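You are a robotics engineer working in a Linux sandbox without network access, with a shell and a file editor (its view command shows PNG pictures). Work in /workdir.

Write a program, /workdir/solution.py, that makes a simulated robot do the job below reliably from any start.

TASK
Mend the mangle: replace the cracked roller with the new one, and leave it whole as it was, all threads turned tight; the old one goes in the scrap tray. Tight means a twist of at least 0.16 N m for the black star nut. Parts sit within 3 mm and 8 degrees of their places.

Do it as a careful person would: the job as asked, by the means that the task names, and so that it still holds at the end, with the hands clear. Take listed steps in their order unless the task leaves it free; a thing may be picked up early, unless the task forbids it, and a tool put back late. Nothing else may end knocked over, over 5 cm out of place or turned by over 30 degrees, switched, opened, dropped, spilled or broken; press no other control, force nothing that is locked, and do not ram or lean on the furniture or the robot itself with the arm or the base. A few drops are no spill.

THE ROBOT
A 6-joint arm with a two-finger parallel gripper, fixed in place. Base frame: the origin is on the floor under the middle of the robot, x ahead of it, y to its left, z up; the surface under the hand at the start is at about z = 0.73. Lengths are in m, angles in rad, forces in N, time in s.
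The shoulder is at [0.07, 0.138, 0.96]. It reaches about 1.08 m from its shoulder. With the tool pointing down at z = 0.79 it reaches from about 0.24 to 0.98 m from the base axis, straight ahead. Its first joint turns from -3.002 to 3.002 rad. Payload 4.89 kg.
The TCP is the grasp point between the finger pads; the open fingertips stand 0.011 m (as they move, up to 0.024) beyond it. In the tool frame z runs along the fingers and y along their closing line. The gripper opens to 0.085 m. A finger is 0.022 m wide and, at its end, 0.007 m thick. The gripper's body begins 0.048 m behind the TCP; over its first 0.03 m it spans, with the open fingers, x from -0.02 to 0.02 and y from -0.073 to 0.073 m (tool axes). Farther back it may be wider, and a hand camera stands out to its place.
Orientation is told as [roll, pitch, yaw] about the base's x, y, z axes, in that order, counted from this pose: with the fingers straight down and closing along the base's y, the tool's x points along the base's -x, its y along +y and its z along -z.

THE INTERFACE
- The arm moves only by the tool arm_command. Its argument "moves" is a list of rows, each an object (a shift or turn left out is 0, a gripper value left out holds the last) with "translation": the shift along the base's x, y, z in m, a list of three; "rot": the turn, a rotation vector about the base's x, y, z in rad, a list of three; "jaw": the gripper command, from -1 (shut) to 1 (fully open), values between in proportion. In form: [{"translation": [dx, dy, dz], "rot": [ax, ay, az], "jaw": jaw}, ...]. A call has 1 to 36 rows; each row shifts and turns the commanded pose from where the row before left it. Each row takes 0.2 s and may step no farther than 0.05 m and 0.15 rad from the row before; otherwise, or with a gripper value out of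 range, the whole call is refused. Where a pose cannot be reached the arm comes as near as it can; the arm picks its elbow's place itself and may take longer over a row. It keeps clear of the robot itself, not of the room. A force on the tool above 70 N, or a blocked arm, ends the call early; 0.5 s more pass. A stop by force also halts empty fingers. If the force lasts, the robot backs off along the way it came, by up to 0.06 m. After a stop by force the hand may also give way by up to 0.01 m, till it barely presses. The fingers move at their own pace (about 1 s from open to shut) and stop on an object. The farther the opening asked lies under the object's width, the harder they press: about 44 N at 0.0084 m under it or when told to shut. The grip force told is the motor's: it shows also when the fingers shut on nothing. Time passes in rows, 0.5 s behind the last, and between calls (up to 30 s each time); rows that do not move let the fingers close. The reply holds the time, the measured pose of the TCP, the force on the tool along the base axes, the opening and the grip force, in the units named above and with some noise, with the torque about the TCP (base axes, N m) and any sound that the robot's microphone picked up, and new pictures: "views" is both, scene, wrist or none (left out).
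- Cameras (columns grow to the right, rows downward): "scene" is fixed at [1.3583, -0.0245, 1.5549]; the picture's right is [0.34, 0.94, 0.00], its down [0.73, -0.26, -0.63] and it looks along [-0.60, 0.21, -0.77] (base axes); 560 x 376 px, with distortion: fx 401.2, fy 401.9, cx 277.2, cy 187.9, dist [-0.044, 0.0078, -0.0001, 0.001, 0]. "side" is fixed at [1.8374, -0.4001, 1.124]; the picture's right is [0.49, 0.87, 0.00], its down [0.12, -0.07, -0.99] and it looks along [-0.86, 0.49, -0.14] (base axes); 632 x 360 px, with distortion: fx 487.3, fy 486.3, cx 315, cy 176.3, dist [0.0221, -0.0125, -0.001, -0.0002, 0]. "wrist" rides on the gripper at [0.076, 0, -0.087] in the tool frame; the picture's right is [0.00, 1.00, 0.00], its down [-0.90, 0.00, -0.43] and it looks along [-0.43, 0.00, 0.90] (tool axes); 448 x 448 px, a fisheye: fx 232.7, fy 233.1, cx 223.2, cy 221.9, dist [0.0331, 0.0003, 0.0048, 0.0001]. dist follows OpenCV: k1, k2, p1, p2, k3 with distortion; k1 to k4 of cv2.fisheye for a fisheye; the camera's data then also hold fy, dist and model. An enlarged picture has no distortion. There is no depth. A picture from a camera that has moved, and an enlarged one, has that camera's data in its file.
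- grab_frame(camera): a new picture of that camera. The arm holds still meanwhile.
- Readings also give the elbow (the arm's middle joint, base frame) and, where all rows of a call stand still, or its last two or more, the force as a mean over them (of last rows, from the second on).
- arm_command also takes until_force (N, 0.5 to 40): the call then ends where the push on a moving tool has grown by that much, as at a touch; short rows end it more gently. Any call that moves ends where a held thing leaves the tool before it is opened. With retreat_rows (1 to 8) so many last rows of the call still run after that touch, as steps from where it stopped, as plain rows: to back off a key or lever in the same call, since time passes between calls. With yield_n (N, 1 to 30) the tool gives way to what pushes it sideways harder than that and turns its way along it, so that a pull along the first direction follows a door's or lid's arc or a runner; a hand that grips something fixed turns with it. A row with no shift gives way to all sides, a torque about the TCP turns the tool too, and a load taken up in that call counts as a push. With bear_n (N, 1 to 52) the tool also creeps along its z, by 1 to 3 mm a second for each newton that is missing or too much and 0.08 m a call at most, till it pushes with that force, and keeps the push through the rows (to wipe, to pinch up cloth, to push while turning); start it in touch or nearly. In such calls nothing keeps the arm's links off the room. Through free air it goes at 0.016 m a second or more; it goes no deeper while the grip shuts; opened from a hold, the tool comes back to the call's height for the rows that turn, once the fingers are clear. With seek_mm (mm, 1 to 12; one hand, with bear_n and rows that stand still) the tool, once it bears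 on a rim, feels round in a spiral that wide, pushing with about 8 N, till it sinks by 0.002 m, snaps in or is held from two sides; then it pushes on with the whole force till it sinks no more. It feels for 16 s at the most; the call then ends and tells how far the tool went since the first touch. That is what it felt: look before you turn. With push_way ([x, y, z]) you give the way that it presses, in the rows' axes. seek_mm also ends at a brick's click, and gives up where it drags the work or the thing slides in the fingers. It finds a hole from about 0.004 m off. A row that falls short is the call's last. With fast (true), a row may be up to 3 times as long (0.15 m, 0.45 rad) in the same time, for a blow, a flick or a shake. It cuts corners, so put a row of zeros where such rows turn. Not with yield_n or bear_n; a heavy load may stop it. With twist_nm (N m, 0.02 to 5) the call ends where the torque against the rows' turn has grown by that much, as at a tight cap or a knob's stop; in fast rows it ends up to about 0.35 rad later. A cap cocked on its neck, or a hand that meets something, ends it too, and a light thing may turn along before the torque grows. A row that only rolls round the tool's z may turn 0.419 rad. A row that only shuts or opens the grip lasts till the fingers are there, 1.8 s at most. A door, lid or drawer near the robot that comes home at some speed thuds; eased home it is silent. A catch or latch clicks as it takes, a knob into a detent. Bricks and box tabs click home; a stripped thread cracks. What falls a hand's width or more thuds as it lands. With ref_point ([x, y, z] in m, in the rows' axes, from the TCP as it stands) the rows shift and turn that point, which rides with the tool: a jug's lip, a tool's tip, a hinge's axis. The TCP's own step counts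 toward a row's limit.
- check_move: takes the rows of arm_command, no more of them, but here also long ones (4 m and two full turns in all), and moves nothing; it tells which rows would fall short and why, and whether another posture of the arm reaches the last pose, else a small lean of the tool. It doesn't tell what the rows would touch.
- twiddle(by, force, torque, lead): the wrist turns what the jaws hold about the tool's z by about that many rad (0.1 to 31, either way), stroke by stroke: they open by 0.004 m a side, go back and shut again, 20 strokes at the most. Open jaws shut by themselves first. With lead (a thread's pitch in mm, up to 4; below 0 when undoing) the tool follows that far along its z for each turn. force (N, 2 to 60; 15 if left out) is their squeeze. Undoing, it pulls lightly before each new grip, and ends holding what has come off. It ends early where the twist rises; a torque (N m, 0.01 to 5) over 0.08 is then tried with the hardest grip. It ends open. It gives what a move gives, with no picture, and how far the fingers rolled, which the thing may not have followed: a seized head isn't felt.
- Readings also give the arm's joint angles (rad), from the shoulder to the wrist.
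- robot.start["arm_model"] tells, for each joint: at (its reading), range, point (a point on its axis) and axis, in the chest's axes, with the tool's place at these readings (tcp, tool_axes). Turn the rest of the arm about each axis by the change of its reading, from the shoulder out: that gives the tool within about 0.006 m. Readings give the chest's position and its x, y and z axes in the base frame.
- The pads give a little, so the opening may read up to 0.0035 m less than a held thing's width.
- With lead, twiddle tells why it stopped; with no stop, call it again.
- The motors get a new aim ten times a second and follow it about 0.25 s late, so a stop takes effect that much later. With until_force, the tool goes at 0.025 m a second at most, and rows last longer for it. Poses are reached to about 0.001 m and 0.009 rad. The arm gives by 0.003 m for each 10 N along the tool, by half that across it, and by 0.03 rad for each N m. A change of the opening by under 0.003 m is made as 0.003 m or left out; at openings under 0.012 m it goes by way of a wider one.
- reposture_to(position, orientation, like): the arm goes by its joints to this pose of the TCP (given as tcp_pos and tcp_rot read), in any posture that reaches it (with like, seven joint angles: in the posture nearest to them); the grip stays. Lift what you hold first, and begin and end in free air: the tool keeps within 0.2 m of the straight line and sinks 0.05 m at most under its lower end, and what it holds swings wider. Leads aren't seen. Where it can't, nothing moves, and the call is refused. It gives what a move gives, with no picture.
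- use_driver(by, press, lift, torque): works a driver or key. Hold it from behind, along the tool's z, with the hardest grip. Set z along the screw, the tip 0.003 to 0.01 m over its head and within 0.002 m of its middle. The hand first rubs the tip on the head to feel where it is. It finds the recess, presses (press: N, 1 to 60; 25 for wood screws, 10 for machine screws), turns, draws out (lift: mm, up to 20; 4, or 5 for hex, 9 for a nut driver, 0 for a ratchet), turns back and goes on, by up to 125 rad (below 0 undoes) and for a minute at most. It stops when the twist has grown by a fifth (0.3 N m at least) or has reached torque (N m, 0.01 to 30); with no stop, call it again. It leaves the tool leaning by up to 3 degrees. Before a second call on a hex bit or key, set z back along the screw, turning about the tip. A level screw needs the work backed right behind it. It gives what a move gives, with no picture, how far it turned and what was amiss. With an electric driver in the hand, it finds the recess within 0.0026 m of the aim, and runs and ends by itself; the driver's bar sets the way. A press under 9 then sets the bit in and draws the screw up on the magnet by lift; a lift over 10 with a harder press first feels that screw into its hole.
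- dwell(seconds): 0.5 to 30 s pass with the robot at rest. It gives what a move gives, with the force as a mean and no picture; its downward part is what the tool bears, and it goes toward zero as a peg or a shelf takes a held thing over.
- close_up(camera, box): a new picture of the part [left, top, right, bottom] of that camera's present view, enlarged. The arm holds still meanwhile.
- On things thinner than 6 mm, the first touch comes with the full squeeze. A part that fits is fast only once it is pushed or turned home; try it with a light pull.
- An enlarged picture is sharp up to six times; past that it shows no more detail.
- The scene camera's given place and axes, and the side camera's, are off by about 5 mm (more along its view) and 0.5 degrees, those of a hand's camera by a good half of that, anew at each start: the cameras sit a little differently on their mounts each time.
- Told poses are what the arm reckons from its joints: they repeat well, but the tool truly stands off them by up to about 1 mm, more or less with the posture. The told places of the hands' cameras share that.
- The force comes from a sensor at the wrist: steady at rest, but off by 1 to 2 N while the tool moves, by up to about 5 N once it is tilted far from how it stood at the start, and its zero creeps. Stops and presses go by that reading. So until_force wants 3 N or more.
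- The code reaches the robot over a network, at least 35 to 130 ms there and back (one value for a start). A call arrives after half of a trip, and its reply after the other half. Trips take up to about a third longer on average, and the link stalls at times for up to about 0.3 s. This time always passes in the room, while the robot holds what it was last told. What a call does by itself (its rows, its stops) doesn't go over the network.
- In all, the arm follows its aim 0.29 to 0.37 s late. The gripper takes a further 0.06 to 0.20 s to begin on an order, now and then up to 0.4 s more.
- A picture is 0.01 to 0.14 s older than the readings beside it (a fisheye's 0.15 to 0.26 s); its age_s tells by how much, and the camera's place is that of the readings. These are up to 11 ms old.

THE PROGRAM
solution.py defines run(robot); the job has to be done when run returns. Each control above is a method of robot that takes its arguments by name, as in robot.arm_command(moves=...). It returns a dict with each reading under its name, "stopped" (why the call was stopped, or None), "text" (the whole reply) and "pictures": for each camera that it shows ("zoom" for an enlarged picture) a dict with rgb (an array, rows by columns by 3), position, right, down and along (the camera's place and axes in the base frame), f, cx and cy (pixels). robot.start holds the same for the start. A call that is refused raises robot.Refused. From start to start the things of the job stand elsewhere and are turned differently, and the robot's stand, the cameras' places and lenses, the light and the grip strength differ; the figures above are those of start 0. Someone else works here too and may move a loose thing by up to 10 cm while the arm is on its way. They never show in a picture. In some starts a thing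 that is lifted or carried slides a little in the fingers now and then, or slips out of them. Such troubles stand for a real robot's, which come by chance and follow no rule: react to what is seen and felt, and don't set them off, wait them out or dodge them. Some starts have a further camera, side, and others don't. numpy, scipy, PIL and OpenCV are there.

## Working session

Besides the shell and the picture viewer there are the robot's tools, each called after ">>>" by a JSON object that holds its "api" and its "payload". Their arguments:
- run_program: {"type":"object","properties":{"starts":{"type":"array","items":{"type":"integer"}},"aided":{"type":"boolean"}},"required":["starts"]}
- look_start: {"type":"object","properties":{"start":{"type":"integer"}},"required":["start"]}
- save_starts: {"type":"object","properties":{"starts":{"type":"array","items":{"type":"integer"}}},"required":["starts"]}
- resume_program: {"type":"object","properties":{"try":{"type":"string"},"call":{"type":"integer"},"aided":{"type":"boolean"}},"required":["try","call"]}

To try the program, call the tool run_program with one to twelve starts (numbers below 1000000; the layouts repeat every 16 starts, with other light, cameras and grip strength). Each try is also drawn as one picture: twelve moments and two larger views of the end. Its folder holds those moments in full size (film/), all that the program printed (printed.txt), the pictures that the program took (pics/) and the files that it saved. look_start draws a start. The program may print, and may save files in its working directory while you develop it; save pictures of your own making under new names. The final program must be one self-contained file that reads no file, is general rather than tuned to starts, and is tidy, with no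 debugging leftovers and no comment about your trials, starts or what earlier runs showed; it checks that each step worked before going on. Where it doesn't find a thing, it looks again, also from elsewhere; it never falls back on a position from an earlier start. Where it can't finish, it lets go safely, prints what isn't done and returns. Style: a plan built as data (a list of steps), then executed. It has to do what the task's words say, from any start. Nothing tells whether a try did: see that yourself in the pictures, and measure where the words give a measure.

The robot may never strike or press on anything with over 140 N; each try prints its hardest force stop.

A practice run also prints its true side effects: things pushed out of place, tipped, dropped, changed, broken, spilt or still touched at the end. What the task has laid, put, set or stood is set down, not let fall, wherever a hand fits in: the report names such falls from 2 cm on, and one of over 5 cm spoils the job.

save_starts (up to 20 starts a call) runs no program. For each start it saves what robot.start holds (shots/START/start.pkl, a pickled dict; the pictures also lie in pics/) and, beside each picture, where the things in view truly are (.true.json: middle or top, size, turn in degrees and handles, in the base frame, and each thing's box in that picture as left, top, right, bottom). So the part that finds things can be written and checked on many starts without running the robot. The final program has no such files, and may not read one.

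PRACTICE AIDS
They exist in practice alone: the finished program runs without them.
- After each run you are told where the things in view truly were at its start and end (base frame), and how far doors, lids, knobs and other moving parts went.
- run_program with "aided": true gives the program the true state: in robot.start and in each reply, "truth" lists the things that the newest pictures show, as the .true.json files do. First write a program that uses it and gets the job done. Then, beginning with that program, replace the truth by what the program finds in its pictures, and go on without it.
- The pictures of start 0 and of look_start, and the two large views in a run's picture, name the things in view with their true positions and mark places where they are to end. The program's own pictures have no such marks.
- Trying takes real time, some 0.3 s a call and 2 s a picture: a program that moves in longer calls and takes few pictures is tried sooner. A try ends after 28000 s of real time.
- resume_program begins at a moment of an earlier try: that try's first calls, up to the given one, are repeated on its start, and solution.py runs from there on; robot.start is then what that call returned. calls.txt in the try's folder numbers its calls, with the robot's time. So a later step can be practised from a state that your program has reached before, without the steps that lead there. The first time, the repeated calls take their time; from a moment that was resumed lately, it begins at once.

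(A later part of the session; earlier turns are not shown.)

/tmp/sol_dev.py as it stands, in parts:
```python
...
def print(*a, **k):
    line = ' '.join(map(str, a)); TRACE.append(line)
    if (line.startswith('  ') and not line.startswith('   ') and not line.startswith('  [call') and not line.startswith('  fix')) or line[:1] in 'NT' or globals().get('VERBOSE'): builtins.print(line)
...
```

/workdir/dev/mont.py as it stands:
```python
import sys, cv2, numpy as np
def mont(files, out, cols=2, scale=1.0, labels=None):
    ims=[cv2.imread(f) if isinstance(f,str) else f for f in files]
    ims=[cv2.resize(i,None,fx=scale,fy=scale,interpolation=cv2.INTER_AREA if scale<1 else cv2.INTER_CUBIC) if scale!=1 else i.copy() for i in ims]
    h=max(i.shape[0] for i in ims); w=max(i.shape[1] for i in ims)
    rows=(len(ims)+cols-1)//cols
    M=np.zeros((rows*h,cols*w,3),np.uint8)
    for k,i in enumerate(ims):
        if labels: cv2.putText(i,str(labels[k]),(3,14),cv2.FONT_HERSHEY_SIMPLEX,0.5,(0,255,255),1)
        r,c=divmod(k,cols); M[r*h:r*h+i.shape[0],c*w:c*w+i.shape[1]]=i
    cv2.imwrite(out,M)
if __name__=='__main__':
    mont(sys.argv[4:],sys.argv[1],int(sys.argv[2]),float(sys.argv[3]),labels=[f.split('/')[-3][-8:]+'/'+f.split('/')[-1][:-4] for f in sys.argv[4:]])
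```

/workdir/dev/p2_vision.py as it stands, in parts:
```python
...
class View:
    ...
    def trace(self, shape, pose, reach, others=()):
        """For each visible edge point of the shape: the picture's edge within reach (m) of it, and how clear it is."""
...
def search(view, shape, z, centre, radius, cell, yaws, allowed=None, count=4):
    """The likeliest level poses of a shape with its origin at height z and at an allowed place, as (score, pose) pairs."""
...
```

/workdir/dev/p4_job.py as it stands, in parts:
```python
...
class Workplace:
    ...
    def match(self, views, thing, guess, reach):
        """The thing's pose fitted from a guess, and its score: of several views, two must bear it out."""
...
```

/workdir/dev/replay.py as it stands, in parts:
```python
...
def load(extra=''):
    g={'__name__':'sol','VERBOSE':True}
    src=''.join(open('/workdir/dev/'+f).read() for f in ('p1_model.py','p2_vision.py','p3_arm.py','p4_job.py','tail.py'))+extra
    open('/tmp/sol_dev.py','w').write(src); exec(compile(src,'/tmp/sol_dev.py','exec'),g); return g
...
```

```bash
cd /workdir; grep -n "tray" runs/012_start23/trace.txt | cut -c1-170 | head -40; echo; tail -32 runs/012_start24/trace.txt | cut -c1-200
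```

```text
14:    #17 spot scrap tray ok 0.55/0.54 n10 [ 720.  -316.9  730. ] y50.3 l[-0. -0.] ERR [-10.   -9.9 -15. ] yaw 0.3 tilt 0 3.6s
85:put the cracked roller in the scrap tray
92:    #187 spot scrap tray MISSED 0.10/0.07 n5 [ 720.  -316.9  730. ] y50.3 l[-0. -0.] ERR [-10.   -9.9 -15. ] yaw 0.3 tilt 0 0.4s
96:    #193 spot scrap tray ok 0.57/0.00 n1 [ 720.4 -316.6  730. ] y50.4 l[-0. -0.] (no truth) 0.1s
98:    #195 spot scrap tray MISSED 0.12/0.11 n5 [ 720.4 -316.6  730. ] y50.4 l[-0. -0.] ERR [ -9.6  -9.6 -15. ] yaw 0.4 tilt 0 0.4s
102:    #201 spot scrap tray ok 0.56/0.00 n1 [ 720.2 -316.7  730. ] y50.4 l[-0. -0.] (no truth) 0.1s
104:    #203 spot scrap tray MISSED 0.10/0.07 n5 [ 720.2 -316.7  730. ] y50.4 l[-0. -0.] ERR [ -9.8  -9.7 -15. ] yaw 0.4 tilt 0 0.4s
108:    #209 spot scrap tray ok 0.56/0.00 n1 [ 720.3 -316.8  730. ] y50.4 l[-0. -0.] (no truth) 0.1s
110:    #211 spot scrap tray MISSED 0.18/0.11 n5 [ 720.3 -316.8  730. ] y50.4 l[-0. -0.] ERR [ -9.7  -9.8 -15. ] yaw 0.4 tilt 0 0.4s
114:    #217 spot scrap tray ok 0.53/0.00 n1 [ 720.1 -317.   730. ] y50.4 l[-0. -0.] (no truth) 0.1s
115:  the scrap tray is not seen from near by
117:    #219 spot scrap tray MISSED 0.11/0.09 n5 [ 720.1 -317.   730. ] y50.4 l[-0. -0.] ERR [ -9.9 -10.  -15. ] yaw 0.4 tilt 0 0.4s
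121:    #225 spot scrap tray ok 0.57/0.00 n1 [ 720.1 -316.8  730. ] y50.2 l[-0. -0.] (no truth) 0.1s
123:    #227 spot scrap tray MISSED 0.32/0.23 n5 [ 720.1 -316.8  730. ] y50.2 l[-0. -0.] ERR [ -9.9  -9.8 -15. ] yaw 0.2 tilt 0 0.4s
127:    #233 spot scrap tray ok 0.56/0.00 n1 [ 720.2 -316.7  730. ] y50.4 l[-0. -0.] (no truth) 0.1s
129:    #235 spot scrap tray MISSED 0.13/0.10 n5 [ 720.2 -316.7  730. ] y50.4 l[-0. -0.] ERR [ -9.8  -9.7 -15. ] yaw 0.4 tilt 0 0.4s
133:    #241 spot scrap tray ok 0.56/0.00 n1 [ 720.2 -316.8  730. ] y50.4 l[-0. -0.] (no truth) 0.1s
135:    #243 spot scrap tray MISSED 0.17/0.07 n5 [ 720.2 -316.8  730. ] y50.4 l[-0. -0.] ERR [ -9.8  -9.8 -15. ] yaw 0.4 tilt 0 0.4s
139:    #249 spot scrap tray ok 0.58/0.00 n1 [ 720.1 -316.8  730. ] y50.4 l[-0. -0.] (no truth) 0.1s
140:  the scrap tray is not seen from near by
142:    #251 spot scrap tray MISSED 0.15/0.08 n5 [ 720.1 -316.8  730. ] y50.4 l[-0. -0.] ERR [ -9.9  -9.8 -15. ] yaw 0.4 tilt 0 0.4s
146:    #257 spot scrap tray ok 0.53/0.00 n1 [ 720.6 -316.6  730. ] y50.3 l[-0. -0.] (no truth) 0.1s
148:    #259 spot scrap tray MISSED 0.26/0.10 n5 [ 720.6 -316.6  730. ] y50.3 l[-0. -0.] ERR [ -9.4  -9.6 -15. ] yaw 0.3 tilt 0 0.4s
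152:    #265 spot scrap tray ok 0.52/0.00 n1 [ 720.2 -317.   730. ] y50.3 l[-0. -0.] (no truth) 0.1s
154:    #267 spot scrap tray MISSED 0.10/0.07 n5 [ 720.2 -317.   730. ] y50.3 l[-0. -0.] ERR [ -9.8 -10.  -15. ] yaw 0.3 tilt 0 0.4s
158:    #273 spot scrap tray ok 0.52/0.00 n1 [ 720.2 -316.7  730. ] y50.4 l[-0. -0.] (no truth) 0.1s
160:    #275 spot scrap tray MISSED 0.17/0.08 n5 [ 720.2 -316.7  730. ] y50.4 l[-0. -0.] ERR [ -9.8  -9.7 -15. ] yaw 0.4 tilt 0 0.4s
164:    #281 spot scrap tray ok 0.52/0.29 n11 [ 720.4 -316.6  730. ] y50.4 l[ 0. -0.] (no truth) 1.5s
165:  the scrap tray is not seen from near by
167:    #283 spot scrap tray MISSED 0.13/0.13 n5 [ 720.4 -316.6  730. ] y50.4 l[ 0. -0.] ERR [ -9.6  -9.6 -15. ] yaw 0.4 tilt 0 0.4s
171:    #289 spot scrap tray ok 0.57/0.00 n1 [ 720.3 -316.6  730. ] y50.3 l[-0. -0.] (no truth) 0.1s
173:    #291 spot scrap tray MISSED 0.12/0.11 n5 [ 720.3 -316.6  730. ] y50.3 l[-0. -0.] ERR [ -9.7  -9.6 -15. ] yaw 0.3 tilt 0 0.4s
177:    #297 spot scrap tray ok 0.55/0.00 n1 [ 720.2 -316.9  730. ] y50.4 l[-0. -0.] (no truth) 0.1s
179:    #299 spot scrap tray MISSED 0.12/0.07 n5 [ 720.2 -316.9  730. ] y50.4 l[-0. -0.] ERR [ -9.8  -9.9 -15. ] yaw 0.4 tilt 0 0.4s
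183:    #305 spot scrap tray ok 0.57/0.00 n1 [ 720.3 -316.6  730. ] y50.4 l[-0. -0.] (no truth) 0.1s
185:    #307 spot scrap tray MISSED 0.14/0.10 n5 [ 720.3 -316.6  730. ] y50.4 l[-0. -0.] ERR [ -9.7  -9.6 -15. ] yaw 0.4 tilt 0 0.4s
189:    #313 spot scrap tray ok 0.55/0.00 n1 [ 720.6 -316.4  730. ] y50.4 l[-0. -0.] (no truth) 0.1s
190:  the scrap tray is not seen from near by
191:Not done: put the cracked roller in the scrap tray; fit the new roller; fit the first block; fit the second block; fit the spring bar; set the first nut on its stud; 

      #128 t267 STOP stopped in row 16: the force on the tool changed by as much as was asked; the commanded po  F[-0.1, 0.1, 0.7] z0.7580
    #129 held second nut 0.66 n4 [ -0.3   0.  -20.6] y-46.6 l[-0.   0.5] moved [-0.   0.1 -0.1] ERR [ 0.1 -0.4 -0.6] yaw -0.7 tilt 0
    #132 spot second nut ok 0.63/0.00 n4 [716.9 -97.7 737.3] y69.9 l[-0.8 -0.4] ERR [-0.1 -0.7 -0.7] yaw -2.1 tilt 0 0.1s
lay the spring bar aside
  [call 132, t 272, real 464]
    #135 spot mangle ok 0.66/0.00 n1 [825.9 -33.7 730. ] y-49.1 l[-0.  0.] ERR [ 0.  -1.1  0. ] yaw -0.1 tilt 0 0.1s
    #135 spot spring bar ok 0.92/0.00 n1 [824.7 -34.  831.8] y-49.0 l[ 0.1 -0.4] ERR [-0.3  0.  -0.2] yaw 0.0 tilt 3 0.1s
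    #142 held spring bar 0.81 n1 [ 11.9   0.  -20.5] y180.0 l[-0.  -0.3] moved [-0.4  0.  -0.2] ERR [-0.1  0.3  0. ] yaw 0.2 tilt 3
    #144 held spring bar 0.82 n1 [ 11.7   0.4 -20.6] y179.9 l[-0.1 -0.3] moved [-0.1  0.4 -0.2] ERR [-0.7 -0.   0.2] yaw -0.3 tilt 2
      #146 t297 STOP stopped in row 16: the force on the tool changed by as much as was asked; the commanded po  F[-0.8, 0.6, 0.9] z0.7569
    #147 held spring bar 0.95 n1 [ 11.7   0.3 -20.6] y179.9 l[-0.1 -0.1] moved [-0.  -0.1  0.1] ERR [-0.8 -0.1 -0.6] yaw -0.3 tilt 2
    #150 spot spring bar ok 0.93/0.00 n1 [ 678.2 -177.4  736.2] y175.6 l[0.1 0.2] ERR [-0.8 -0.4  0.2] yaw -0.4 tilt 0 0.0s
lay the first block aside
  [call 150, t 301, real 507]
    #153 spot mangle ok 0.70/0.00 n1 [825.1 -34.5 730. ] y-49.0 l[-0.  0.] ERR [-0.8 -1.9  0. ] yaw -0.0 tilt 0 0.1s
    #153 spot first block ok 0.81/0.00 n1 [761.7  37.8 812.7] y-49.8 l[ 1.  -0.7] ERR [-1.3 -0.2 -0.3] yaw -0.8 tilt 4 0.1s
    #155 spot mangle ok 0.70/0.00 n1 [825.3 -33.9 730. ] y-49.1 l[-0.  0.] ERR [-0.7 -1.2  0. ] yaw -0.1 tilt 0 0.1s
    #155 spot first block ok 0.81/0.00 n1 [761.9  38.3 812.9] y-49.6 l[ 1.2 -1.5] ERR [-1.1  0.3 -0.1] yaw -0.6 tilt 4 0.1s
    #162 held first block 0.79 n1 [  0.7   0.  -26.7] y-0.3 l[ 0.5 -0.2] moved [ 0.7  0.  -0.2] ERR [-0.4 -0.5 -0. ] yaw -0.9 tilt 10
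      #163 t320 STOP stopped in row 6: the force on the tool passed its limit at 75 N (the readings are from af  F[0.2, -4.7, -1.2] z0.9007
  the arm was stopped (stopped in row 6: the force on the tool passed its limit at 75 N (the readings are from after the stop); the commanded pose is now the measured one)
    #166 held first block 0.80 n1 [  1.1   0.2 -26.8] y-0.5 l[ 0.7 -0.4] moved [ 0.4  0.2 -0.1] ERR [-0.5  0.1  0. ] yaw -0.4 tilt 10
      #167 t324 STOP stopped in row 4: the force on the tool passed its limit at 72 N (the readings are from af  F[0.3, -4.8, -2.0] z0.9032
  the arm was stopped (stopped in row 4: the force on the tool passed its limit at 72 N (the readings are from after the stop); the commanded pose is now the measured one)
    #170 held first block 0.83 n1 [  0.9   0.3 -27. ] y-0.6 l[ 1.  -0.5] moved [-0.2  0.1 -0.1] ERR [-0.2 -0.1 -0.7] yaw -0.2 tilt 9
      #171 t328 STOP stopped in row 4: the force on the tool passed its limit at 82 N (the readings are from af  F[0.7, -3.9, -2.4] z0.8989
  the arm was stopped (stopped in row 4: the force on the tool passed its limit at 82 N (the readings are from after the stop); the commanded pose is now the measured one)
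    #174 held first block 0.82 n1 [  1.   -0.  -27.1] y-0.6 l[ 1.2 -0.5] moved [ 0.2 -0.3 -0.1] ERR [-0.6  0.  -0.7] yaw -0.7 tilt 9
      #175 t332 STOP stopped in row 4: the force on the tool passed its limit at 100 N (the readings are from a  F[-0.5, -2.2, -1.1] z0.8998
  the arm was stopped (stopped in row 4: the force on the tool passed its limit at 100 N (the readings are from after the stop); the commanded pose is now the measured one)
Not done: lay the first block aside; lay the second block aside; put the cracked roller in the scrap tray; fit the new roller; fit the first block; fit the second block; fit the spring bar; set the fi
  [end call 176, t 333, real 558]
```

View /workdir/runs/012_start24/film.png

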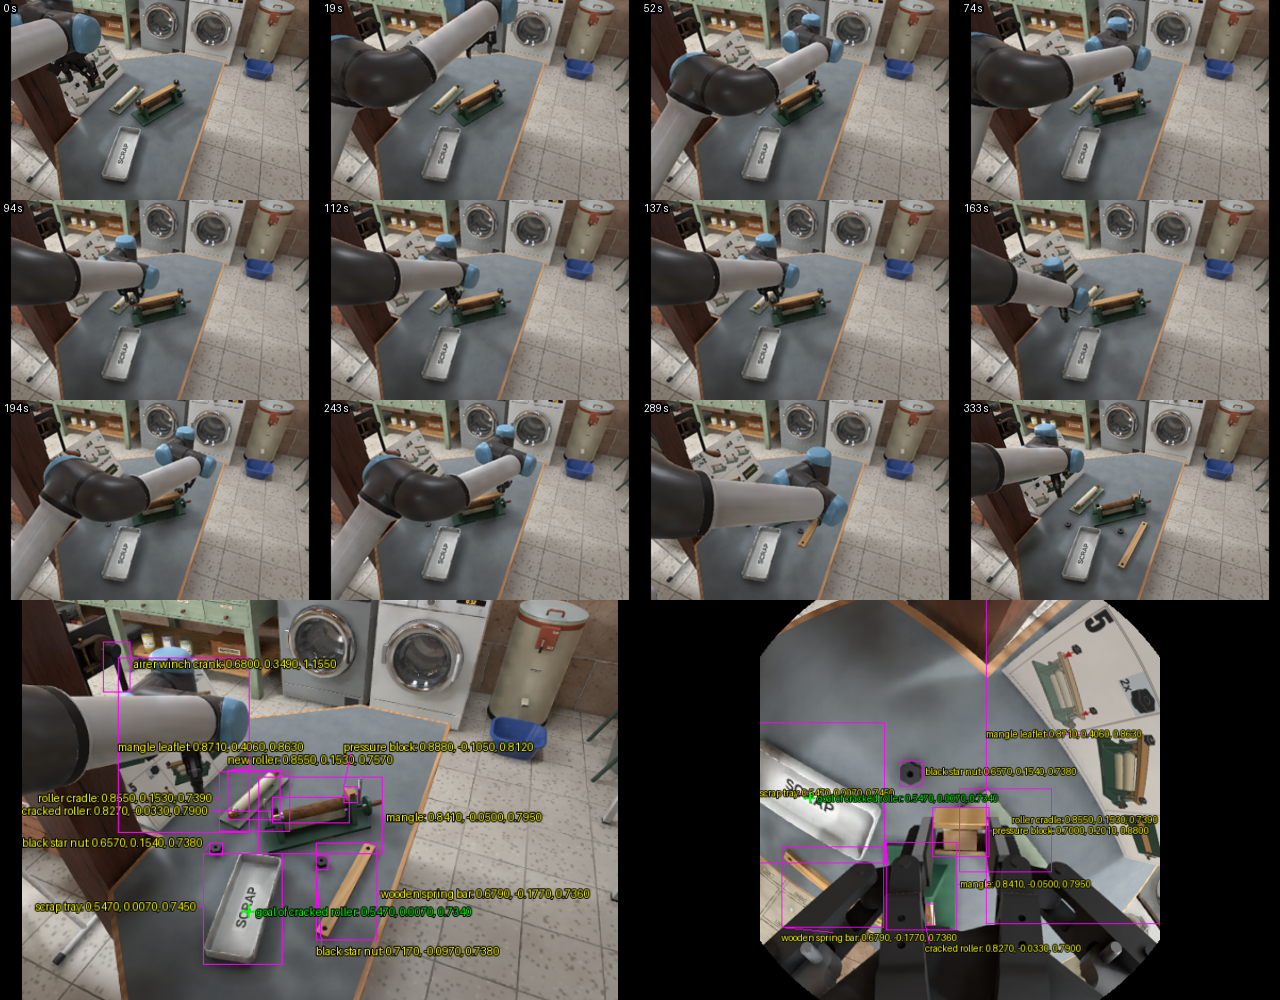

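```bash
cd /workdir; python3 - <<'E'
import json,glob,pickle,numpy as np
for s in range(16):
    T={}
    for f in glob.glob(f'shots/{s}/pics/*.true.json'):
        d=json.load(open(f)); d=d if isinstance(d,list) else d.get('things',d)
        for t in d: T.setdefault(t['name'],t)
    st=pickle.load(open(f'shots/{s}/start.pkl','rb'))
    c=T.get('airer winch crank'); l=T.get('mangle leaflet')
    print(s,np.round(st['tcp_pos'],2),{k:v for k,v in c.items() if k not in('name','box')} if c else None, (l.get('centre'),l.get('yaw'),l.get('size')) if l else None)
st=pickle.load(open(f'shots/8/start.pkl','rb')); print(st['arm_model'])
E
ls runs/012_start24/film; python3 dev/mont.py dev/m.png 2 1 shots/8/pics/000_s*.png shots/3/pics/000_s*.png
```

```text
0 [0.55 0.1  1.05] {'centre': [0.68, 0.499, 1.155], 'handles': [[0.68, 0.41, 1.09]], 'moves': 'turns', 'axis': [0.0, -1.0, 0.0], 'pivot': [0.68, 0.468, 1.2], 'now': 0.0, 'shut_open': [0.0, 1440.0]} None
1 [ 0.11 -0.55  1.12] None None
2 [ 0.43 -0.08  1.07] None None
3 [0.41 0.27 1.14] {'centre': [0.68, 0.399, 1.155], 'handles': [[0.68, 0.31, 1.09]], 'moves': 'turns', 'axis': [0.0, -1.0, 0.0], 'pivot': [0.68, 0.368, 1.2], 'now': 0.0, 'shut_open': [0.0, 1440.0]} None
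4 [0.27 0.37 1.13] None None
5 [0.32 0.31 1.11] None None
6 [0.52 0.28 1.12] None None
7 [ 0.17 -0.49  1.07] None None
8 [0.4  0.33 1.14] {'centre': [0.68, 0.349, 1.155], 'handles': [[0.68, 0.26, 1.09]], 'moves': 'turns', 'axis': [0.0, -1.0, 0.0], 'pivot': [0.68, 0.318, 1.2], 'now': 0.0, 'shut_open': [0.0, 1440.0]} None
9 [0.43 0.36 1.14] {'centre': [0.73, 0.349, 1.155], 'handles': [[0.73, 0.26, 1.09]], 'moves': 'turns', 'axis': [0.0, -1.0, 0.0], 'pivot': [0.73, 0.318, 1.2], 'now': 0.0, 'shut_open': [0.0, 1440.0]} None
10 [ 0.37 -0.43  1.09] None None
11 [0.43 0.25 1.11] {'centre': [0.68, 0.399, 1.155], 'handles': [[0.68, 0.31, 1.09]], 'moves': 'turns', 'axis': [0.0, -1.0, 0.0], 'pivot': [0.68, 0.368, 1.2], 'now': 0.0, 'shut_open': [0.0, 1440.0]} None
12 [ 0.39 -0.18  1.11] None None
13 [0.34 0.44 1.09] {'centre': [0.43, 0.849, 1.155], 'handles': [[0.43, 0.76, 1.09]], 'moves': 'turns', 'axis': [0.0, -1.0, 0.0], 'pivot': [0.43, 0.818, 1.2], 'now': 0.0, 'shut_open': [0.0, 1440.0]} None
14 [ 0.4  -0.24  1.14] None None
15 [ 0.19 -0.42  1.09] None None
{'at': [0.47717, -0.08168, 0.0, 1.66801, 1.58546, 1.5708, 0.47752], 'range': [[-2.96706, 2.96706], [-1.65806, 1.95477], [0.0, 0.0], [0.03491, 2.86234], [-1.15192, 4.76475], [-2.96706, 2.96706], [-3.05433, 3.05433]], 'point': [[0.06, 0.0, 0.0], [-0.0034, 0.1226, 0.0], [-0.0034, 0.1226, 0.0], [0.026, -0.0097, 0.4236], [0.3742, 0.1703, 0.4175], [0.3159, 0.2831, 0.4175], [0.4046, 0.329, 0.3174]], 'axis': [[0.0, 0.0, 1.0], [-0.4592, 0.8883, 0.0], [0.0, 0.0, 0.0], [-0.4592, 0.8883, 0.0], [0.4592, -0.8883, 0.0], [-0.8883, -0.4592, 0.0009], [-0.0008, -0.0004, -1.0]], 'slides': [False, False, False, False, False, False, False], 'tcp': [0.4045, 0.3289, 0.1754], 'tool_axes': [[-1.0, 0.0004, 0.0008], [0.0004, 1.0, -0.0004], [-0.0008, -0.0004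, -1.0]]}
00_0s.png
01_19s.png
02_52s.png
03_74s.png
04_94s.png
05_112s.png
06_137s.png
07_163s.png
08_194s.png
09_243s.png
10_289s.png
11_333s.png
```

View /workdir/dev/m.png

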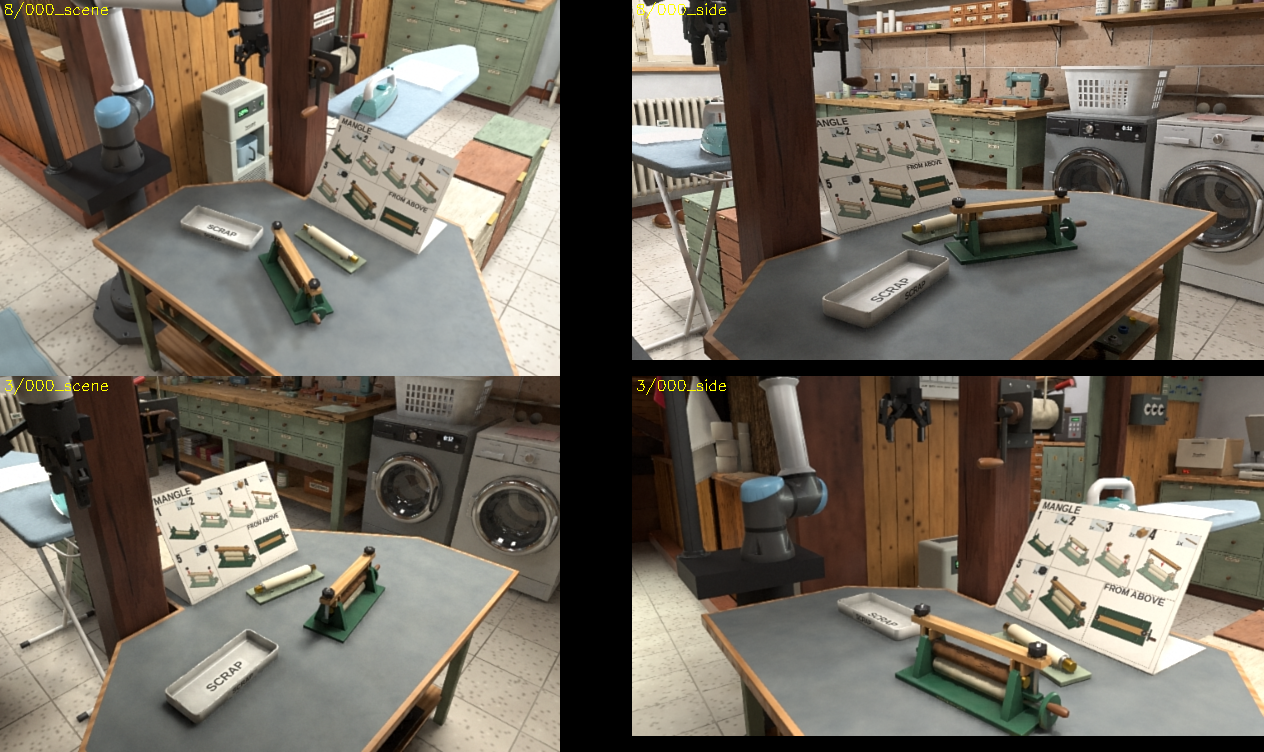

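```bash
cd /workdir; cat dev/t6.py; python3 - <<'E'
import pickle,glob,numpy as np
for d in sorted(glob.glob('runs/012_*')+glob.glob('runs/011_*')):
    log=pickle.load(open(d+'/log.pkl','rb')); T={}
    for n,k,r in log:
        for t in r.get('truth') or []:
            if 'centre' in t: T.setdefault(t['name'],t)
    c=T.get('airer winch crank')
    print(d, c and (c['handles'],c['axis']), T['mangle']['centre'], T['new roller']['centre'], T.get('mangle leaflet',{}).get('centre'))
print(sorted(T))
E
```

```text
from dbg import *
class R: pass
def show(j,extra=()):
    im=np.zeros(j.table.shape+(3,),np.uint8); im[j.table]=(120,90,60); im[radius_of(j.grid)>0.87]//=2
    im[j.covered(j.known())]=(0,160,0)
    for sh,p in extra: im[j.covered([(sh,p)]),2]=255
    return im
def plan(j):
    ex=[]; t=time.time()
    if max(radius_of(j.frame.pose(n.seat.p)) for n in j.nuts)>0.885:
        goal=j.stand_for_mangle(0.04,0.86); print('  goal',ps(goal),ps(j.home)); j.put(j.frame,goal); print('  back',ps(j.stand_for_mangle(0.005,np.inf)))
    for part in (*j.nuts,j.bar,*j.blocks):
        part.seated=False; taken=j.known(part)
        if j.bar.seated: taken.append((BAR,j.free_spot(j.bar,taken)))
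        p=j.free_spot(part,taken); print('   ',part.name,ps(p)[:30],'room %.3f'%j.room(taken)(p.p),'edge %.3f'%j.room([])(p.p)); part.pose=p; ex.append((part.shape,p))
    print('   t',time.time()-t); return ex
if __name__=='__main__':
  ims=[]
  for run,T in (('009_start0',(.9294,.1411,19.6)),('010_start12',(.8776,-.0608,-13)),('010_start14',(.4697,-.615,-73.6)),('009_start6',(.4785,.626,32)),('010_start5',(.764,.1515,0)),('010_start1',(.463,-.4305,7))):
    r=R(); r.start=pickle.load(open('shots/0/start.pkl','rb')); j=Job(r); print(run)
    vs=pic_views(run); vs=vs[:12] if run[:3]=='009' else vs[:11]
    j.put(j.frame,Pose.flat([T[0],T[1],TABLE],np.radians(T[2]))); j.home=j.frame.pose
    for v in vs: j.balance(v)
    p,fix=fit(vs[2:],FRAME,j.frame.pose,reach=0.01,others=RID,fix=np.zeros(6))
    for v in vs: v.correct(fix)
    j.map_table(vs)
    for th in (j.new,j.tray): j.spot(vs[:7],th,0.55)
    j.map_table(vs)
    try: ex=plan(j)
    except Trouble as e: print(e); ex=[]
    ims.append(show(j,ex))
  mont(ims,'dev/m.png',3,1.8)
runs/011_start10 None [0.364, -0.558, 0.795] [0.577, -0.63, 0.757] [0.756, -0.814, 0.863]
runs/011_start12 None [0.9, -0.066, 0.795] [0.912, 0.18, 0.757] None
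runs/011_start14 None [0.476, -0.637, 0.795] [0.678, -0.54, 0.757] None
runs/011_start2 None [0.758, 0.091, 0.795] [0.812, 0.298, 0.757] [0.939, 0.465, 0.863]
runs/011_start3 ([[0.68, 0.31, 1.09]], [0.0, -1.0, 0.0]) [0.966, 0.053, 0.795] [0.913, 0.235, 0.757] [0.882, 0.443, 0.863]
runs/011_start5 None [0.787, 0.152, 0.795] [0.882, 0.385, 0.757] [1.021, 0.547, 0.863]
runs/011_start7 None [0.387, -0.575, 0.795] [0.603, -0.668, 0.757] [0.762, -0.807, 0.863]
runs/011_start9 ([[0.73, 0.26, 1.09]], [0.0, -1.0, 0.0]) [0.931, -0.038, 0.795] [0.95, 0.178, 0.757] [0.929, 0.407, 0.863]
runs/012_start18 ([[0.7, 0.516, 1.09]], [-0.71, -0.71, 0.0]) [0.758, 0.091, 0.795] [0.812, 0.298, 0.757] [0.94, 0.465, 0.863]
runs/012_start19 ([[0.68, 0.31, 1.09]], [0.0, -1.0, 0.0]) [0.966, 0.053, 0.795] [0.913, 0.235, 0.757] [0.882, 0.444, 0.863]
runs/012_start20 ([[0.771, 0.516, 1.09]], [-0.71, -0.71, 0.0]) [0.709, 0.162, 0.795] [0.852, 0.301, 0.757] [1.019, 0.473, 0.863]
runs/012_start21 ([[0.771, 0.587, 1.09]], [-0.71, -0.71, 0.0]) [0.787, 0.152, 0.795] [0.882, 0.385, 0.757] [1.021, 0.547, 0.863]
runs/012_start22 ([[0.28, 0.91, 1.09]], [0.0, -1.0, 0.0]) [0.498, 0.638, 0.795] [0.472, 0.83, 0.757] [0.495, 1.046, 0.863]
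runs/012_start23 ([[0.799, -0.559, 1.09]], [-0.71, 0.71, 0.0]) [0.387, -0.575, 0.795] [0.603, -0.668, 0.757] [0.762, -0.807, 0.863]
runs/012_start24 ([[0.68, 0.26, 1.09]], [0.0, -1.0, 0.0]) [0.878, -0.037, 0.795] [0.855, 0.153, 0.757] [0.871, 0.406, 0.863]
runs/012_start25 ([[0.73, 0.26, 1.09]], [0.0, -1.0, 0.0]) [0.931, -0.038, 0.795] [0.95, 0.179, 0.757] [0.929, 0.407, 0.863]
['airer winch crank', 'black star nut', 'cracked roller', 'iron cord', 'iron plug', 'mangle', 'mangle leaflet', 'new roller', 'pressure block', 'roller cradle', 'scrap tray', 'wooden spring bar']
```

```bash
cd /workdir; for s in 18 19 20 21 22 25; do echo "== $s"; awk '/EXTRA breakaway/{printf "\nBREAK: "} /EXTRA tighten/{printf "\nON: "} /EXTRA/{f=1} f&&/roll q6/{for(i=1;i<=NF;i++) if($i=="Mz") printf "%s ", $(i+1)} f&&/STOP/{print}' runs/012_start$s/trace.txt; echo; done; grep -h "STOP" runs/012_start*/trace.txt | grep -v "changed by as much" | cut -c1-200 | sed 's/#[0-9]* t[0-9]*//' | cut -c1-110 | sort | uniq -c | sort -rn | head -20
```

```text
== 18

BREAK: -0.23 -0.39 -0.34 -0.30 -0.27 -0.36 -0.40 -0.40 -0.05 -0.04 -0.01 -0.06 -0.06 -0.05 -0.06 -0.06 -0.06 -0.06 -0.05 -0.05 -0.06 -0.05 -0.02 -0.02 -0.02 
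ON: 0.13 0.57 0.51 0.38 0.30 0.22 0.55 0.55 0.45 0.31 0.16 0.45 0.56 0.47 0.32 0.23 0.35 0.66 0.50 0.38 0.26 0.29 0.65 0.52 0.35 0.27 0.23 0.57 0.55 0.42 0.29 0.13 0.45 0.54 0.43 0.36 0.20 0.37 0.63 0.47 0.38 0.22 0.32 0.61 0.65 0.50 0.37 0.26 0.27 0.58 
BREAK: -0.07 -0.08 -0.06 -0.05 -0.06 -0.08 -0.06 -0.08 -0.06 -0.06 -0.10 -0.12 -0.09 -0.09 -0.09 -0.08 -0.07 -0.07 -0.06 -0.06 -0.05 -0.04 -0.05 -0.04 -0.03 
ON: 0.05 0.07 0.07 0.08 0.07 0.07 0.10 0.09 0.12 0.13 0.15 0.16 0.19 0.19 0.23 0.23 0.24 0.28 0.27 0.32 0.35 0.40 0.46 0.43 0.50 0.56 0.36 0.49 0.38 0.26 0.25 0.55 0.55 0.43 0.20 0.11 0.30 0.61 0.52 0.45 0.33 0.17 0.44 0.55 0.54 0.44 0.32 0.24 0.29 0.60 
== 19

BREAK: -0.12 -0.20 -0.17 -0.17 -0.11 -0.17 -0.15 -0.20 -0.23 -0.27 -0.34 -0.33 -0.32 -0.05 -0.05 -0.04 -0.04 -0.05 -0.05 -0.05 -0.04 -0.05 -0.04 -0.04 -0.03 
ON: 0.04 0.05 0.11 0.63 0.50 0.33 0.24 0.26 0.61 0.49 0.40 0.28 0.19 0.50 0.53 0.43 0.31 0.13 0.46 0.56 0.46 0.35 0.20 0.36 0.64 0.47 0.36 0.22 0.27 0.60 0.49 0.39 0.26 0.21 0.54 0.52 0.40 0.31 0.17 0.47 0.55 0.39 0.31 0.19 0.19 0.40 0.55 0.45 0.35 0.20 
== 20

BREAK: -0.08 -0.06 -0.10 -0.18 -0.22 -0.26 -0.30 -0.34 -0.40 -0.38 -0.56 -0.10 -0.09 -0.09 -0.11 -0.07 -0.11 -0.08 -0.10 -0.06 -0.05 -0.05 -0.06 -0.08 -0.03 
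ON: 0.09 0.08 0.09 0.11 0.14 0.11 0.13 0.15 0.15 0.15 0.16 0.17 0.23 0.14 0.26 0.26 0.29 0.31 0.38 0.44 0.47 0.49 0.52 0.58 0.59 0.62 0.54 0.42 0.29 0.18 0.52 0.57 0.49 0.36 0.22 0.23 0.58 0.50 0.40 0.28 0.19 0.54 0.55 0.45 0.42 0.28 0.09 0.47 0.59 0.47 
BREAK: -0.21 -0.18 -0.13 -0.17 -0.13 -0.14 -0.12 0.01 -0.06 -0.03 -0.34 -0.34 -0.27 -0.29 -0.31 -0.29 -0.27 -0.17 -0.23 -0.19 -0.23 -0.21 -0.18 -0.17 -0.17 
ON: 0.26 0.25 0.25 0.31 0.33 0.32 0.35 0.38 0.37 0.39 0.38 0.50 0.51 0.54 0.61 0.60 0.62 0.53 0.39 0.33 0.13 0.42 0.64 0.50 0.38 0.26 0.24 0.58 0.60 0.47 0.34 0.22 0.34 0.57 0.28 0.40 0.29 0.17 0.55 0.59 0.47 0.34 0.21 0.38 0.65 0.50 0.37 0.23 0.22 0.54 
== 21

BREAK: -0.14 -0.08 -0.11 -0.11 -0.14 -0.16 -0.12 -0.19 -0.26 -0.30 -0.61 -0.62 -0.60 -0.59 -0.45 -0.34 -0.21 -0.26 -0.58 -0.15 -0.13 -0.13 -0.12 -0.12 -0.10 
ON: 0.08 0.12 0.11 0.11 0.13 0.17 0.15 0.24 0.22 0.26 0.27 0.28 0.29 0.33 0.29 0.32 0.32 0.37 0.36 0.40 0.43 0.39 0.41 0.37 0.45 0.46 0.33 0.52 0.59 0.60 0.59 0.49 0.32 0.21 0.25 0.58 0.65 0.49 0.39 0.20 0.20 0.58 0.62 0.49 0.46 0.36 0.22 0.28 0.56 0.52 
BREAK: -0.21 -0.37 -0.42 -0.42 -0.39 -0.41 -0.35 -0.31 -0.35 -0.38 -0.28 -0.12 -0.41 -0.58 -0.48 -0.36 -0.23 -0.24 -0.58 -0.53 -0.39 -0.28 -0.13 -0.44 -0.56 
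ON: 0.24 0.61 0.51 0.41 0.17 0.16 0.49 0.56 0.45 0.31 0.18 0.34 0.61 0.49 0.36 0.23 0.28 0.62 0.52 0.28 0.29 0.08 0.50 0.58 0.45 0.31 0.01 0.38 0.67 0.48 0.35 0.22 0.25 0.64 0.52 0.39 0.25 0.14 0.51 0.57 0.43 0.32 0.09 0.40 0.56 0.47 0.36 0.22 0.28 0.63 
== 22

BREAK: -0.21 -0.06 -0.02 -0.06 -0.05 -0.04 -0.05 -0.06 -0.05 -0.07 -0.02 -0.08 -0.07 -0.06 -0.06 -0.05 -0.05 -0.06 -0.05 -0.06 -0.06 -0.05 -0.05 -0.04 -0.05 
ON: 0.06 0.29 0.63 0.52 0.41 0.26 0.23 0.57 0.56 0.43 0.33 0.19 0.49 0.57 0.47 0.34 0.24 0.41 0.60 0.49 0.37 0.26 0.31 0.64 0.40 0.40 0.28 0.23 0.58 0.55 0.43 0.32 0.20 0.51 0.56 0.45 0.33 0.19 0.42 0.60 0.47 0.38 0.26 0.32 0.37 0.67 0.50 0.38 0.26 0.30 
BREAK: -0.09 -0.10 -0.11 -0.12 -0.08 -0.10 -0.11 -0.08 -0.08 -0.07 -0.13 -0.12 -0.11 -0.11 -0.09 -0.08 -0.08 -0.07 -0.06 -0.05 -0.05 -0.05 -0.04 -0.03 -0.04 
ON: 0.05 0.07 0.07 0.08 0.09 0.09 0.10 0.12 0.14 0.15 0.16 0.20 0.22 0.21 0.28 0.29 0.30 0.33 0.28 0.19 0.38 0.38 0.40 0.41 0.34 0.57 0.62 0.62 0.47 0.40 0.22 0.28 0.59 0.54 0.43 0.32 0.14 0.45 0.57 0.48 0.37 0.23 0.32 0.64 0.63 0.48 0.42 0.09 0.21 0.50 
== 25

BREAK: -0.23 -0.44 -0.41 -0.44 -0.36 -0.39 -0.30 -0.38 -0.39 -0.38 -0.25 -0.37 -0.65 -0.05 -0.14 -0.18 -0.18 -0.17 -0.13 -0.12 -0.12 -0.11 -0.09 -0.10 -0.09 
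ON: 0.10 0.09 0.09 0.09 0.13 0.18 0.19 0.20 0.24 0.25 0.29 0.32 0.33 0.35 0.37 0.46 0.48 0.54 0.59 0.63 0.66 0.68 0.61 0.51 0.40 0.25 0.44 0.69 0.55 0.46 0.32 0.29 0.63 0.61 0.50 0.34 0.25 0.46 0.73 0.55 0.43 0.31 0.30 0.65 0.69 0.56 0.39 0.36 0.19 0.57 
      1        STOP stopped in row 6: the force on the tool passed its limit at 75 N (the readings are from af  F[0.2,
      1        STOP stopped in row 4: the force on the tool passed its limit at 82 N (the readings are from af  F[0.7,
      1        STOP stopped in row 4: the force on the tool passed its limit at 72 N (the readings are from af  F[0.3,
      1        STOP stopped in row 4: the force on the tool passed its limit at 100 N (the readings are from a  F[-0.5
      1        STOP stopped in row 36: the torque grew by the amount asked; the commanded pose is now the meas  F[0.3,
      1        STOP stopped in row 35: the torque grew by the amount asked; the commanded pose is now the meas  F[-1.5
      1        STOP stopped in row 32: the torque grew by the amount asked; the commanded pose is now the meas  F[-1.8
      1        STOP stopped in row 31: the torque grew by the amount asked; the commanded pose is now the meas  F[-1.2
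      1        STOP stopped in row 31: the torque grew by the amount asked; the commanded pose is now the meas  F[-0.5
      1        STOP stopped in row 30: the torque grew by the amount asked; the commanded pose is now the meas  F[-1.9
      1        STOP stopped in row 29: the torque grew by the amount asked; the commanded pose is now the meas  F[1.8,
      1        STOP stopped in row 29: the torque grew by the amount asked; the commanded pose is now the meas  F[-0.4
      1        STOP stopped in row 28: the torque grew by the amount asked; the commanded pose is now the meas  F[0.6,
      1        STOP stopped in row 28: the torque grew by the amount asked; the commanded pose is now the meas  F[-1.7
      1        STOP stopped in row 27: the torque grew by the amount asked; the commanded pose is now the meas  F[0.1,
      1        STOP stopped in row 26: the torque grew by the amount asked; the commanded pose is now the meas  F[-2.0
```

```bash
cd /workdir; cat > dev/tq.py <<'E'
import sys,re
for run in sys.argv[1:]:
    print('==',run); on=False; out=''
    for l in open(f'/workdir/runs/{run}/trace.txt'):
        if re.match('screw|check|    EXTRA',l): out+='\n'+l.strip()[:22]+': '; on=not 'EXTRA' in l
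        elif re.match('[a-z]',l): on=False
        if on:
            m=re.search(r'roll q6 (\S+) p \[(.*?)\] F \[(.*?)\] Mz (\S+) w (\S+)',l)
            if m: out+='(%.2f z%s F%s M%s) '%(float(m[1]),m[2].split()[2][1:],m[3].split()[2],m[4])
            elif 'STOP' in l: out+='STOP '
            elif 'spot' in l and 'nut' in l: out+='{z%s} '%re.search(r'\[(.*?)\]',l)[1].split()[2]
    print('\n'.join(x for x in out.split('\n') if 'EXTRA' not in x))
E
python3 dev/tq.py 012_start18 012_start21 012_start22 012_start20
```

```text
== 012_start18

screw the first nut do: {z852.5} (2.80 z70.9 F1.7 M0.03) (2.80 z69.4 F2.1 M0.04) (2.81 z68. F2.9 M0.04) (2.80 z66.4 F1.2 M0.04) (2.80 z64.6 F1.9 M0.04) (2.80 z63.6 F0.6 M0.04) (2.80 z63. F0.7 M0.04) STOP (1.80 z63.1 F-1. M-0.31) (0.03 z63.1 F0. M0.49) (0.05 z63. F0.3 M0.56) {z842.7} 
screw the second nut d: {z853.} (2.80 z71.3 F2.5 M0.04) (2.81 z69.7 F2.8 M0.04) (2.80 z68.5 F3. M0.04) (2.80 z66.6 F0.1 M0.04) (2.80 z65.3 F1.8 M0.04) (2.80 z63.9 F-2.2 M0.00) (2.80 z63.8 F-2. M-0.03) STOP (1.16 z64.2 F0.4 M-0.13) (0.04 z64.6 F0. M0.17) (0.09 z64.6 F0.6 M0.17) (0.14 z64.6 F0.6 M0.16) (0.19 z64.6 F-0.6 M0.14) (0.24 z64.6 F0. M0.18) (0.28 z64.6 F1.4 M0.17) (0.33 z64.6 F0.8 M0.18) (0.37 z64.6 F1.4 M0.18) (0.41 z64.6 F0.2 M0.15) (0.46 z64.6 F0.3 M0.21) (0.50 z64.5 F0.9 M0.19) (0.55 z64.5 F0.6 M0.18) (0.59 z64.5 F0.3 M0.22) (0.62 z64.5 F0.2 M0.24) (0.65 z64.5 F0.2 M0.23) (0.69 z64.5 F-0.1 M0.26) (0.72 z64.5 F-0.8 M0.26) (0.75 z64.5 F0.2 M0.27) (0.77 z64.5 F0.5 M0.22) (0.81 z64.5 F0.9 M0.25) (0.83 z64.5 F0.3 M0.30) (0.85 z64.5 F0.1 M0.30) (0.87 z64.5 F0.7 M0.29) (0.89 z64.5 F1. M0.30) (0.91 z64.5 F0.6 M0.29) (0.94 z64.5 F-0.2 M0.31) (0.96 z64.5 F0.3 M0.32) {z844.4} 
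check that the first n: {z843.} (0.04 z62.2 F0.3 M0.52) (0.06 z62.2 F0. M0.58) {z842.9} 
== 012_start21

screw the first nut do: {z852.4} (2.81 z70.9 F2.6 M0.03) (2.80 z69.3 F1.8 M0.04) (2.80 z67.5 F-0.1 M0.05) (2.81 z66.3 F0.1 M0.04) (2.80 z64.8 F-0.3 M0.04) (2.81 z64. F0.1 M0.04) (2.80 z63.4 F-2.8 M-0.02) STOP (1.80 z63.7 F-0.1 M-0.29) (0.04 z64.1 F-0.2 M0.57) (0.05 z64.1 F-0.1 M0.54) {z843.9} 
screw the second nut d: {z852.5} (2.80 z70.8 F2. M0.04) (2.80 z69.3 F1.6 M0.04) (2.80 z67.4 F-0.6 M0.03) (2.80 z66.4 F2.3 M0.03) (2.81 z64.7 F-0.5 M0.05) (2.81 z63.4 F-3.1 M-0.01) (2.80 z63.3 F-2.7 M-0.02) STOP (1.20 z63.8 F-0.4 M-0.08) (0.05 z63.8 F-0.5 M0.15) (0.09 z63.8 F-0.5 M0.18) (0.14 z63.8 F0.1 M0.20) (0.18 z63.8 F-0.1 M0.20) (0.22 z63.8 F-0.6 M0.22) (0.26 z63.7 F-0.4 M0.23) (0.29 z63.7 F-0.9 M0.23) (0.32 z63.7 F-0.5 M0.25) (0.35 z63.7 F-0.3 M0.21) (0.39 z63.7 F-0.4 M0.17) (0.44 z63.7 F-0.1 M0.13) (0.49 z63.7 F-0.3 M0.12) (0.55 z63.9 F-0.7 M0.12) (0.61 z63.9 F0.3 M0.08) (0.67 z63.8 F0.4 M0.12) (0.72 z63.8 F-0.7 M0.14) (0.77 z63.8 F-0.4 M0.16) (0.83 z63.8 F0.7 M0.13) (0.88 z63.8 F-0.4 M0.14) (0.93 z63.8 F-0.6 M0.15) (0.98 z63.8 F0.8 M0.12) (1.03 z63.8 F0.9 M0.10) (1.09 z63.7 F1.1 M0.16) (1.15 z63.7 F1.1 M0.15) (1.19 z63.7 F0.2 M0.17) (1.24 z63.7 F0. M0.15) (1.29 z63.7 F-0.3 M0.21) (1.33 z63.7 F-0.6 M0.18) (1.37 z63.7 F-0.1 M0.19) (1.41 z63.7 F0.2 M0.22) (1.45 z63.7 F-0.2 M0.23) (1.48 z63.7 F0.4 M0.26) (1.51 z63.6 F1.2 M0.26) (1.54 z63.6 F-0.1 M0.24) (1.57 z63.6 F-0.4 M0.25) (1.60 z63.6 F-0.5 M0.21) (1.64 z63.5 F-0.3 M0.27) (1.66 z63.5 F-0.2 M0.25) (1.69 z63.3 F1.3 M0.29) (1.71 z63.3 F-0.3 M0.25) (1.74 z63.2 F0.2 M0.25) (1.77 z63.2 F-0.1 M0.32) (1.79 z63.2 F1.2 M0.32) {z843.4} 
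check that the first n: {z844.} (0.03 z62.5 F0. M0.57) (0.05 z62.4 F0.3 M0.54) {z843.7} 
== 012_start22

screw the first nut do: {z852.4} (2.80 z70.1 F3.1 M0.05) (2.80 z68.9 F2.8 M0.04) (2.79 z67. F-0.9 M0.04) (2.81 z66. F0.9 M0.04) (2.80 z64.3 F0.2 M0.03) (2.80 z63. F-2.1 M-0.01) (2.80 z63.4 F-3. M-0.03) STOP (1.66 z63.5 F-0.2 M-0.29) (0.04 z63.5 F-0.1 M0.29) (0.05 z63.5 F-0.4 M0.33) (0.07 z63.5 F-0.2 M0.41) {z843.1} 
screw the second nut d: {z852.5} (2.80 z70.7 F2.1 M0.03) (2.79 z69.2 F1.4 M0.03) (2.80 z67.3 F-0.1 M0.03) (2.80 z66.5 F2. M0.03) (2.80 z64.9 F2.6 M0.03) (2.80 z63.8 F-2.1 M-0.03) (2.80 z63.4 F0. M0.03) STOP (1.34 z64.1 F0.7 M-0.10) (0.04 z64.3 F0.1 M0.17) (0.09 z64.3 F0.6 M0.18) (0.14 z64.3 F0.2 M0.16) (0.18 z64.3 F-0.1 M0.17) (0.23 z64.3 F0.4 M0.17) (0.28 z64.3 F0. M0.19) (0.32 z64.3 F0.5 M0.19) (0.36 z64.3 F1. M0.19) (0.40 z64.3 F0. M0.20) (0.44 z64.3 F0.7 M0.21) (0.48 z64.3 F0.2 M0.22) (0.51 z64.2 F1.2 M0.21) (0.55 z64.2 F0.2 M0.23) (0.58 z64.2 F0.2 M0.24) (0.61 z64.2 F0. M0.27) (0.64 z64.2 F0.3 M0.28) (0.67 z64.2 F-0.1 M0.28) (0.69 z64.2 F0.7 M0.26) (0.72 z64.2 F0.7 M0.27) (0.74 z64.2 F1.2 M0.27) (0.77 z64.2 F0.7 M0.29) (0.79 z64.2 F0.7 M0.30) (0.82 z64.2 F1.8 M0.26) (0.84 z64.2 F1.7 M0.31) (0.86 z64.2 F2. M0.27) (0.89 z64.2 F1.4 M0.28) (0.91 z64.2 F1.1 M0.30) (0.93 z64.2 F1.3 M0.27) (0.96 z64.2 F0.2 M0.35) (0.98 z64.2 F-0.5 M0.33) {z843.9} 
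check that the first n: {z843.6} (0.05 z62.3 F0.2 M0.35) (0.07 z62.2 F0.5 M0.45) {z843.6} 
== 012_start20

screw the first nut do: {z852.4} (2.80 z70.4 F2.8 M0.06) (2.81 z69.4 F2.8 M0.05) (2.81 z67.7 F2.7 M0.05) (2.80 z65.9 F1.9 M0.03) (2.81 z64.1 F0.3 M0.03) (2.81 z63.3 F-2.5 M0.00) (2.80 z63. F-2.2 M0.01) STOP (1.38 z63.5 F0.3 M-0.30) (0.04 z63.6 F0.6 M0.56) (0.06 z63.6 F0.4 M0.56) {z843.1} 
screw the second nut d: {z852.9} (2.80 z71. F0.4 M0.04) (2.81 z69.7 F2.8 M0.06) (2.80 z67.7 F0. M0.06) (2.80 z66.2 F0.2 M0.05) (2.80 z65.2 F3.4 M0.06) (2.80 z63.8 F-2.3 M0.01) (2.79 z64. F-1.8 M-0.01) STOP (2.66 z63.7 F0.4 M-0.07) (0.05 z64. F0.2 M0.11) (0.11 z64. F0.6 M0.13) (0.17 z64. F0.4 M0.16) (0.21 z64.2 F0.5 M0.13) (0.27 z64.2 F0.8 M0.15) (0.32 z64.2 F0.7 M0.20) (0.36 z64.2 F0.5 M0.17) (0.40 z64.2 F0.7 M0.17) (0.45 z64.2 F0.1 M0.19) (0.49 z64.1 F0.3 M0.18) (0.53 z64.1 F0.5 M0.24) (0.56 z64.1 F0.1 M0.21) (0.60 z64.1 F0.9 M0.19) (0.64 z64.1 F0.3 M0.20) (0.68 z64.1 F0.7 M0.22) (0.72 z64. F0.6 M0.26) (0.74 z64. F0.1 M0.25) (0.78 z64. F0.7 M0.28) (0.80 z64. F0.3 M0.26) (0.83 z64. F0.5 M0.26) (0.86 z64. F0.9 M0.26) (0.89 z64. F0.1 M0.25) (0.92 z63.9 F0.7 M0.23) (0.95 z63.9 F0.7 M0.27) (0.98 z63.9 F0.8 M0.31) (0.99 z63.9 F0.5 M0.30) (1.01 z63.9 F1.1 M0.27) (1.04 z63.9 F0.2 M0.31) (1.06 z63.9 F0.3 M0.31) {z843.} 
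check that the first n: {z843.4} (0.02 z62.7 F0.5 M0.57) (0.04 z62.5 F0.8 M0.54) {z843.} 
```

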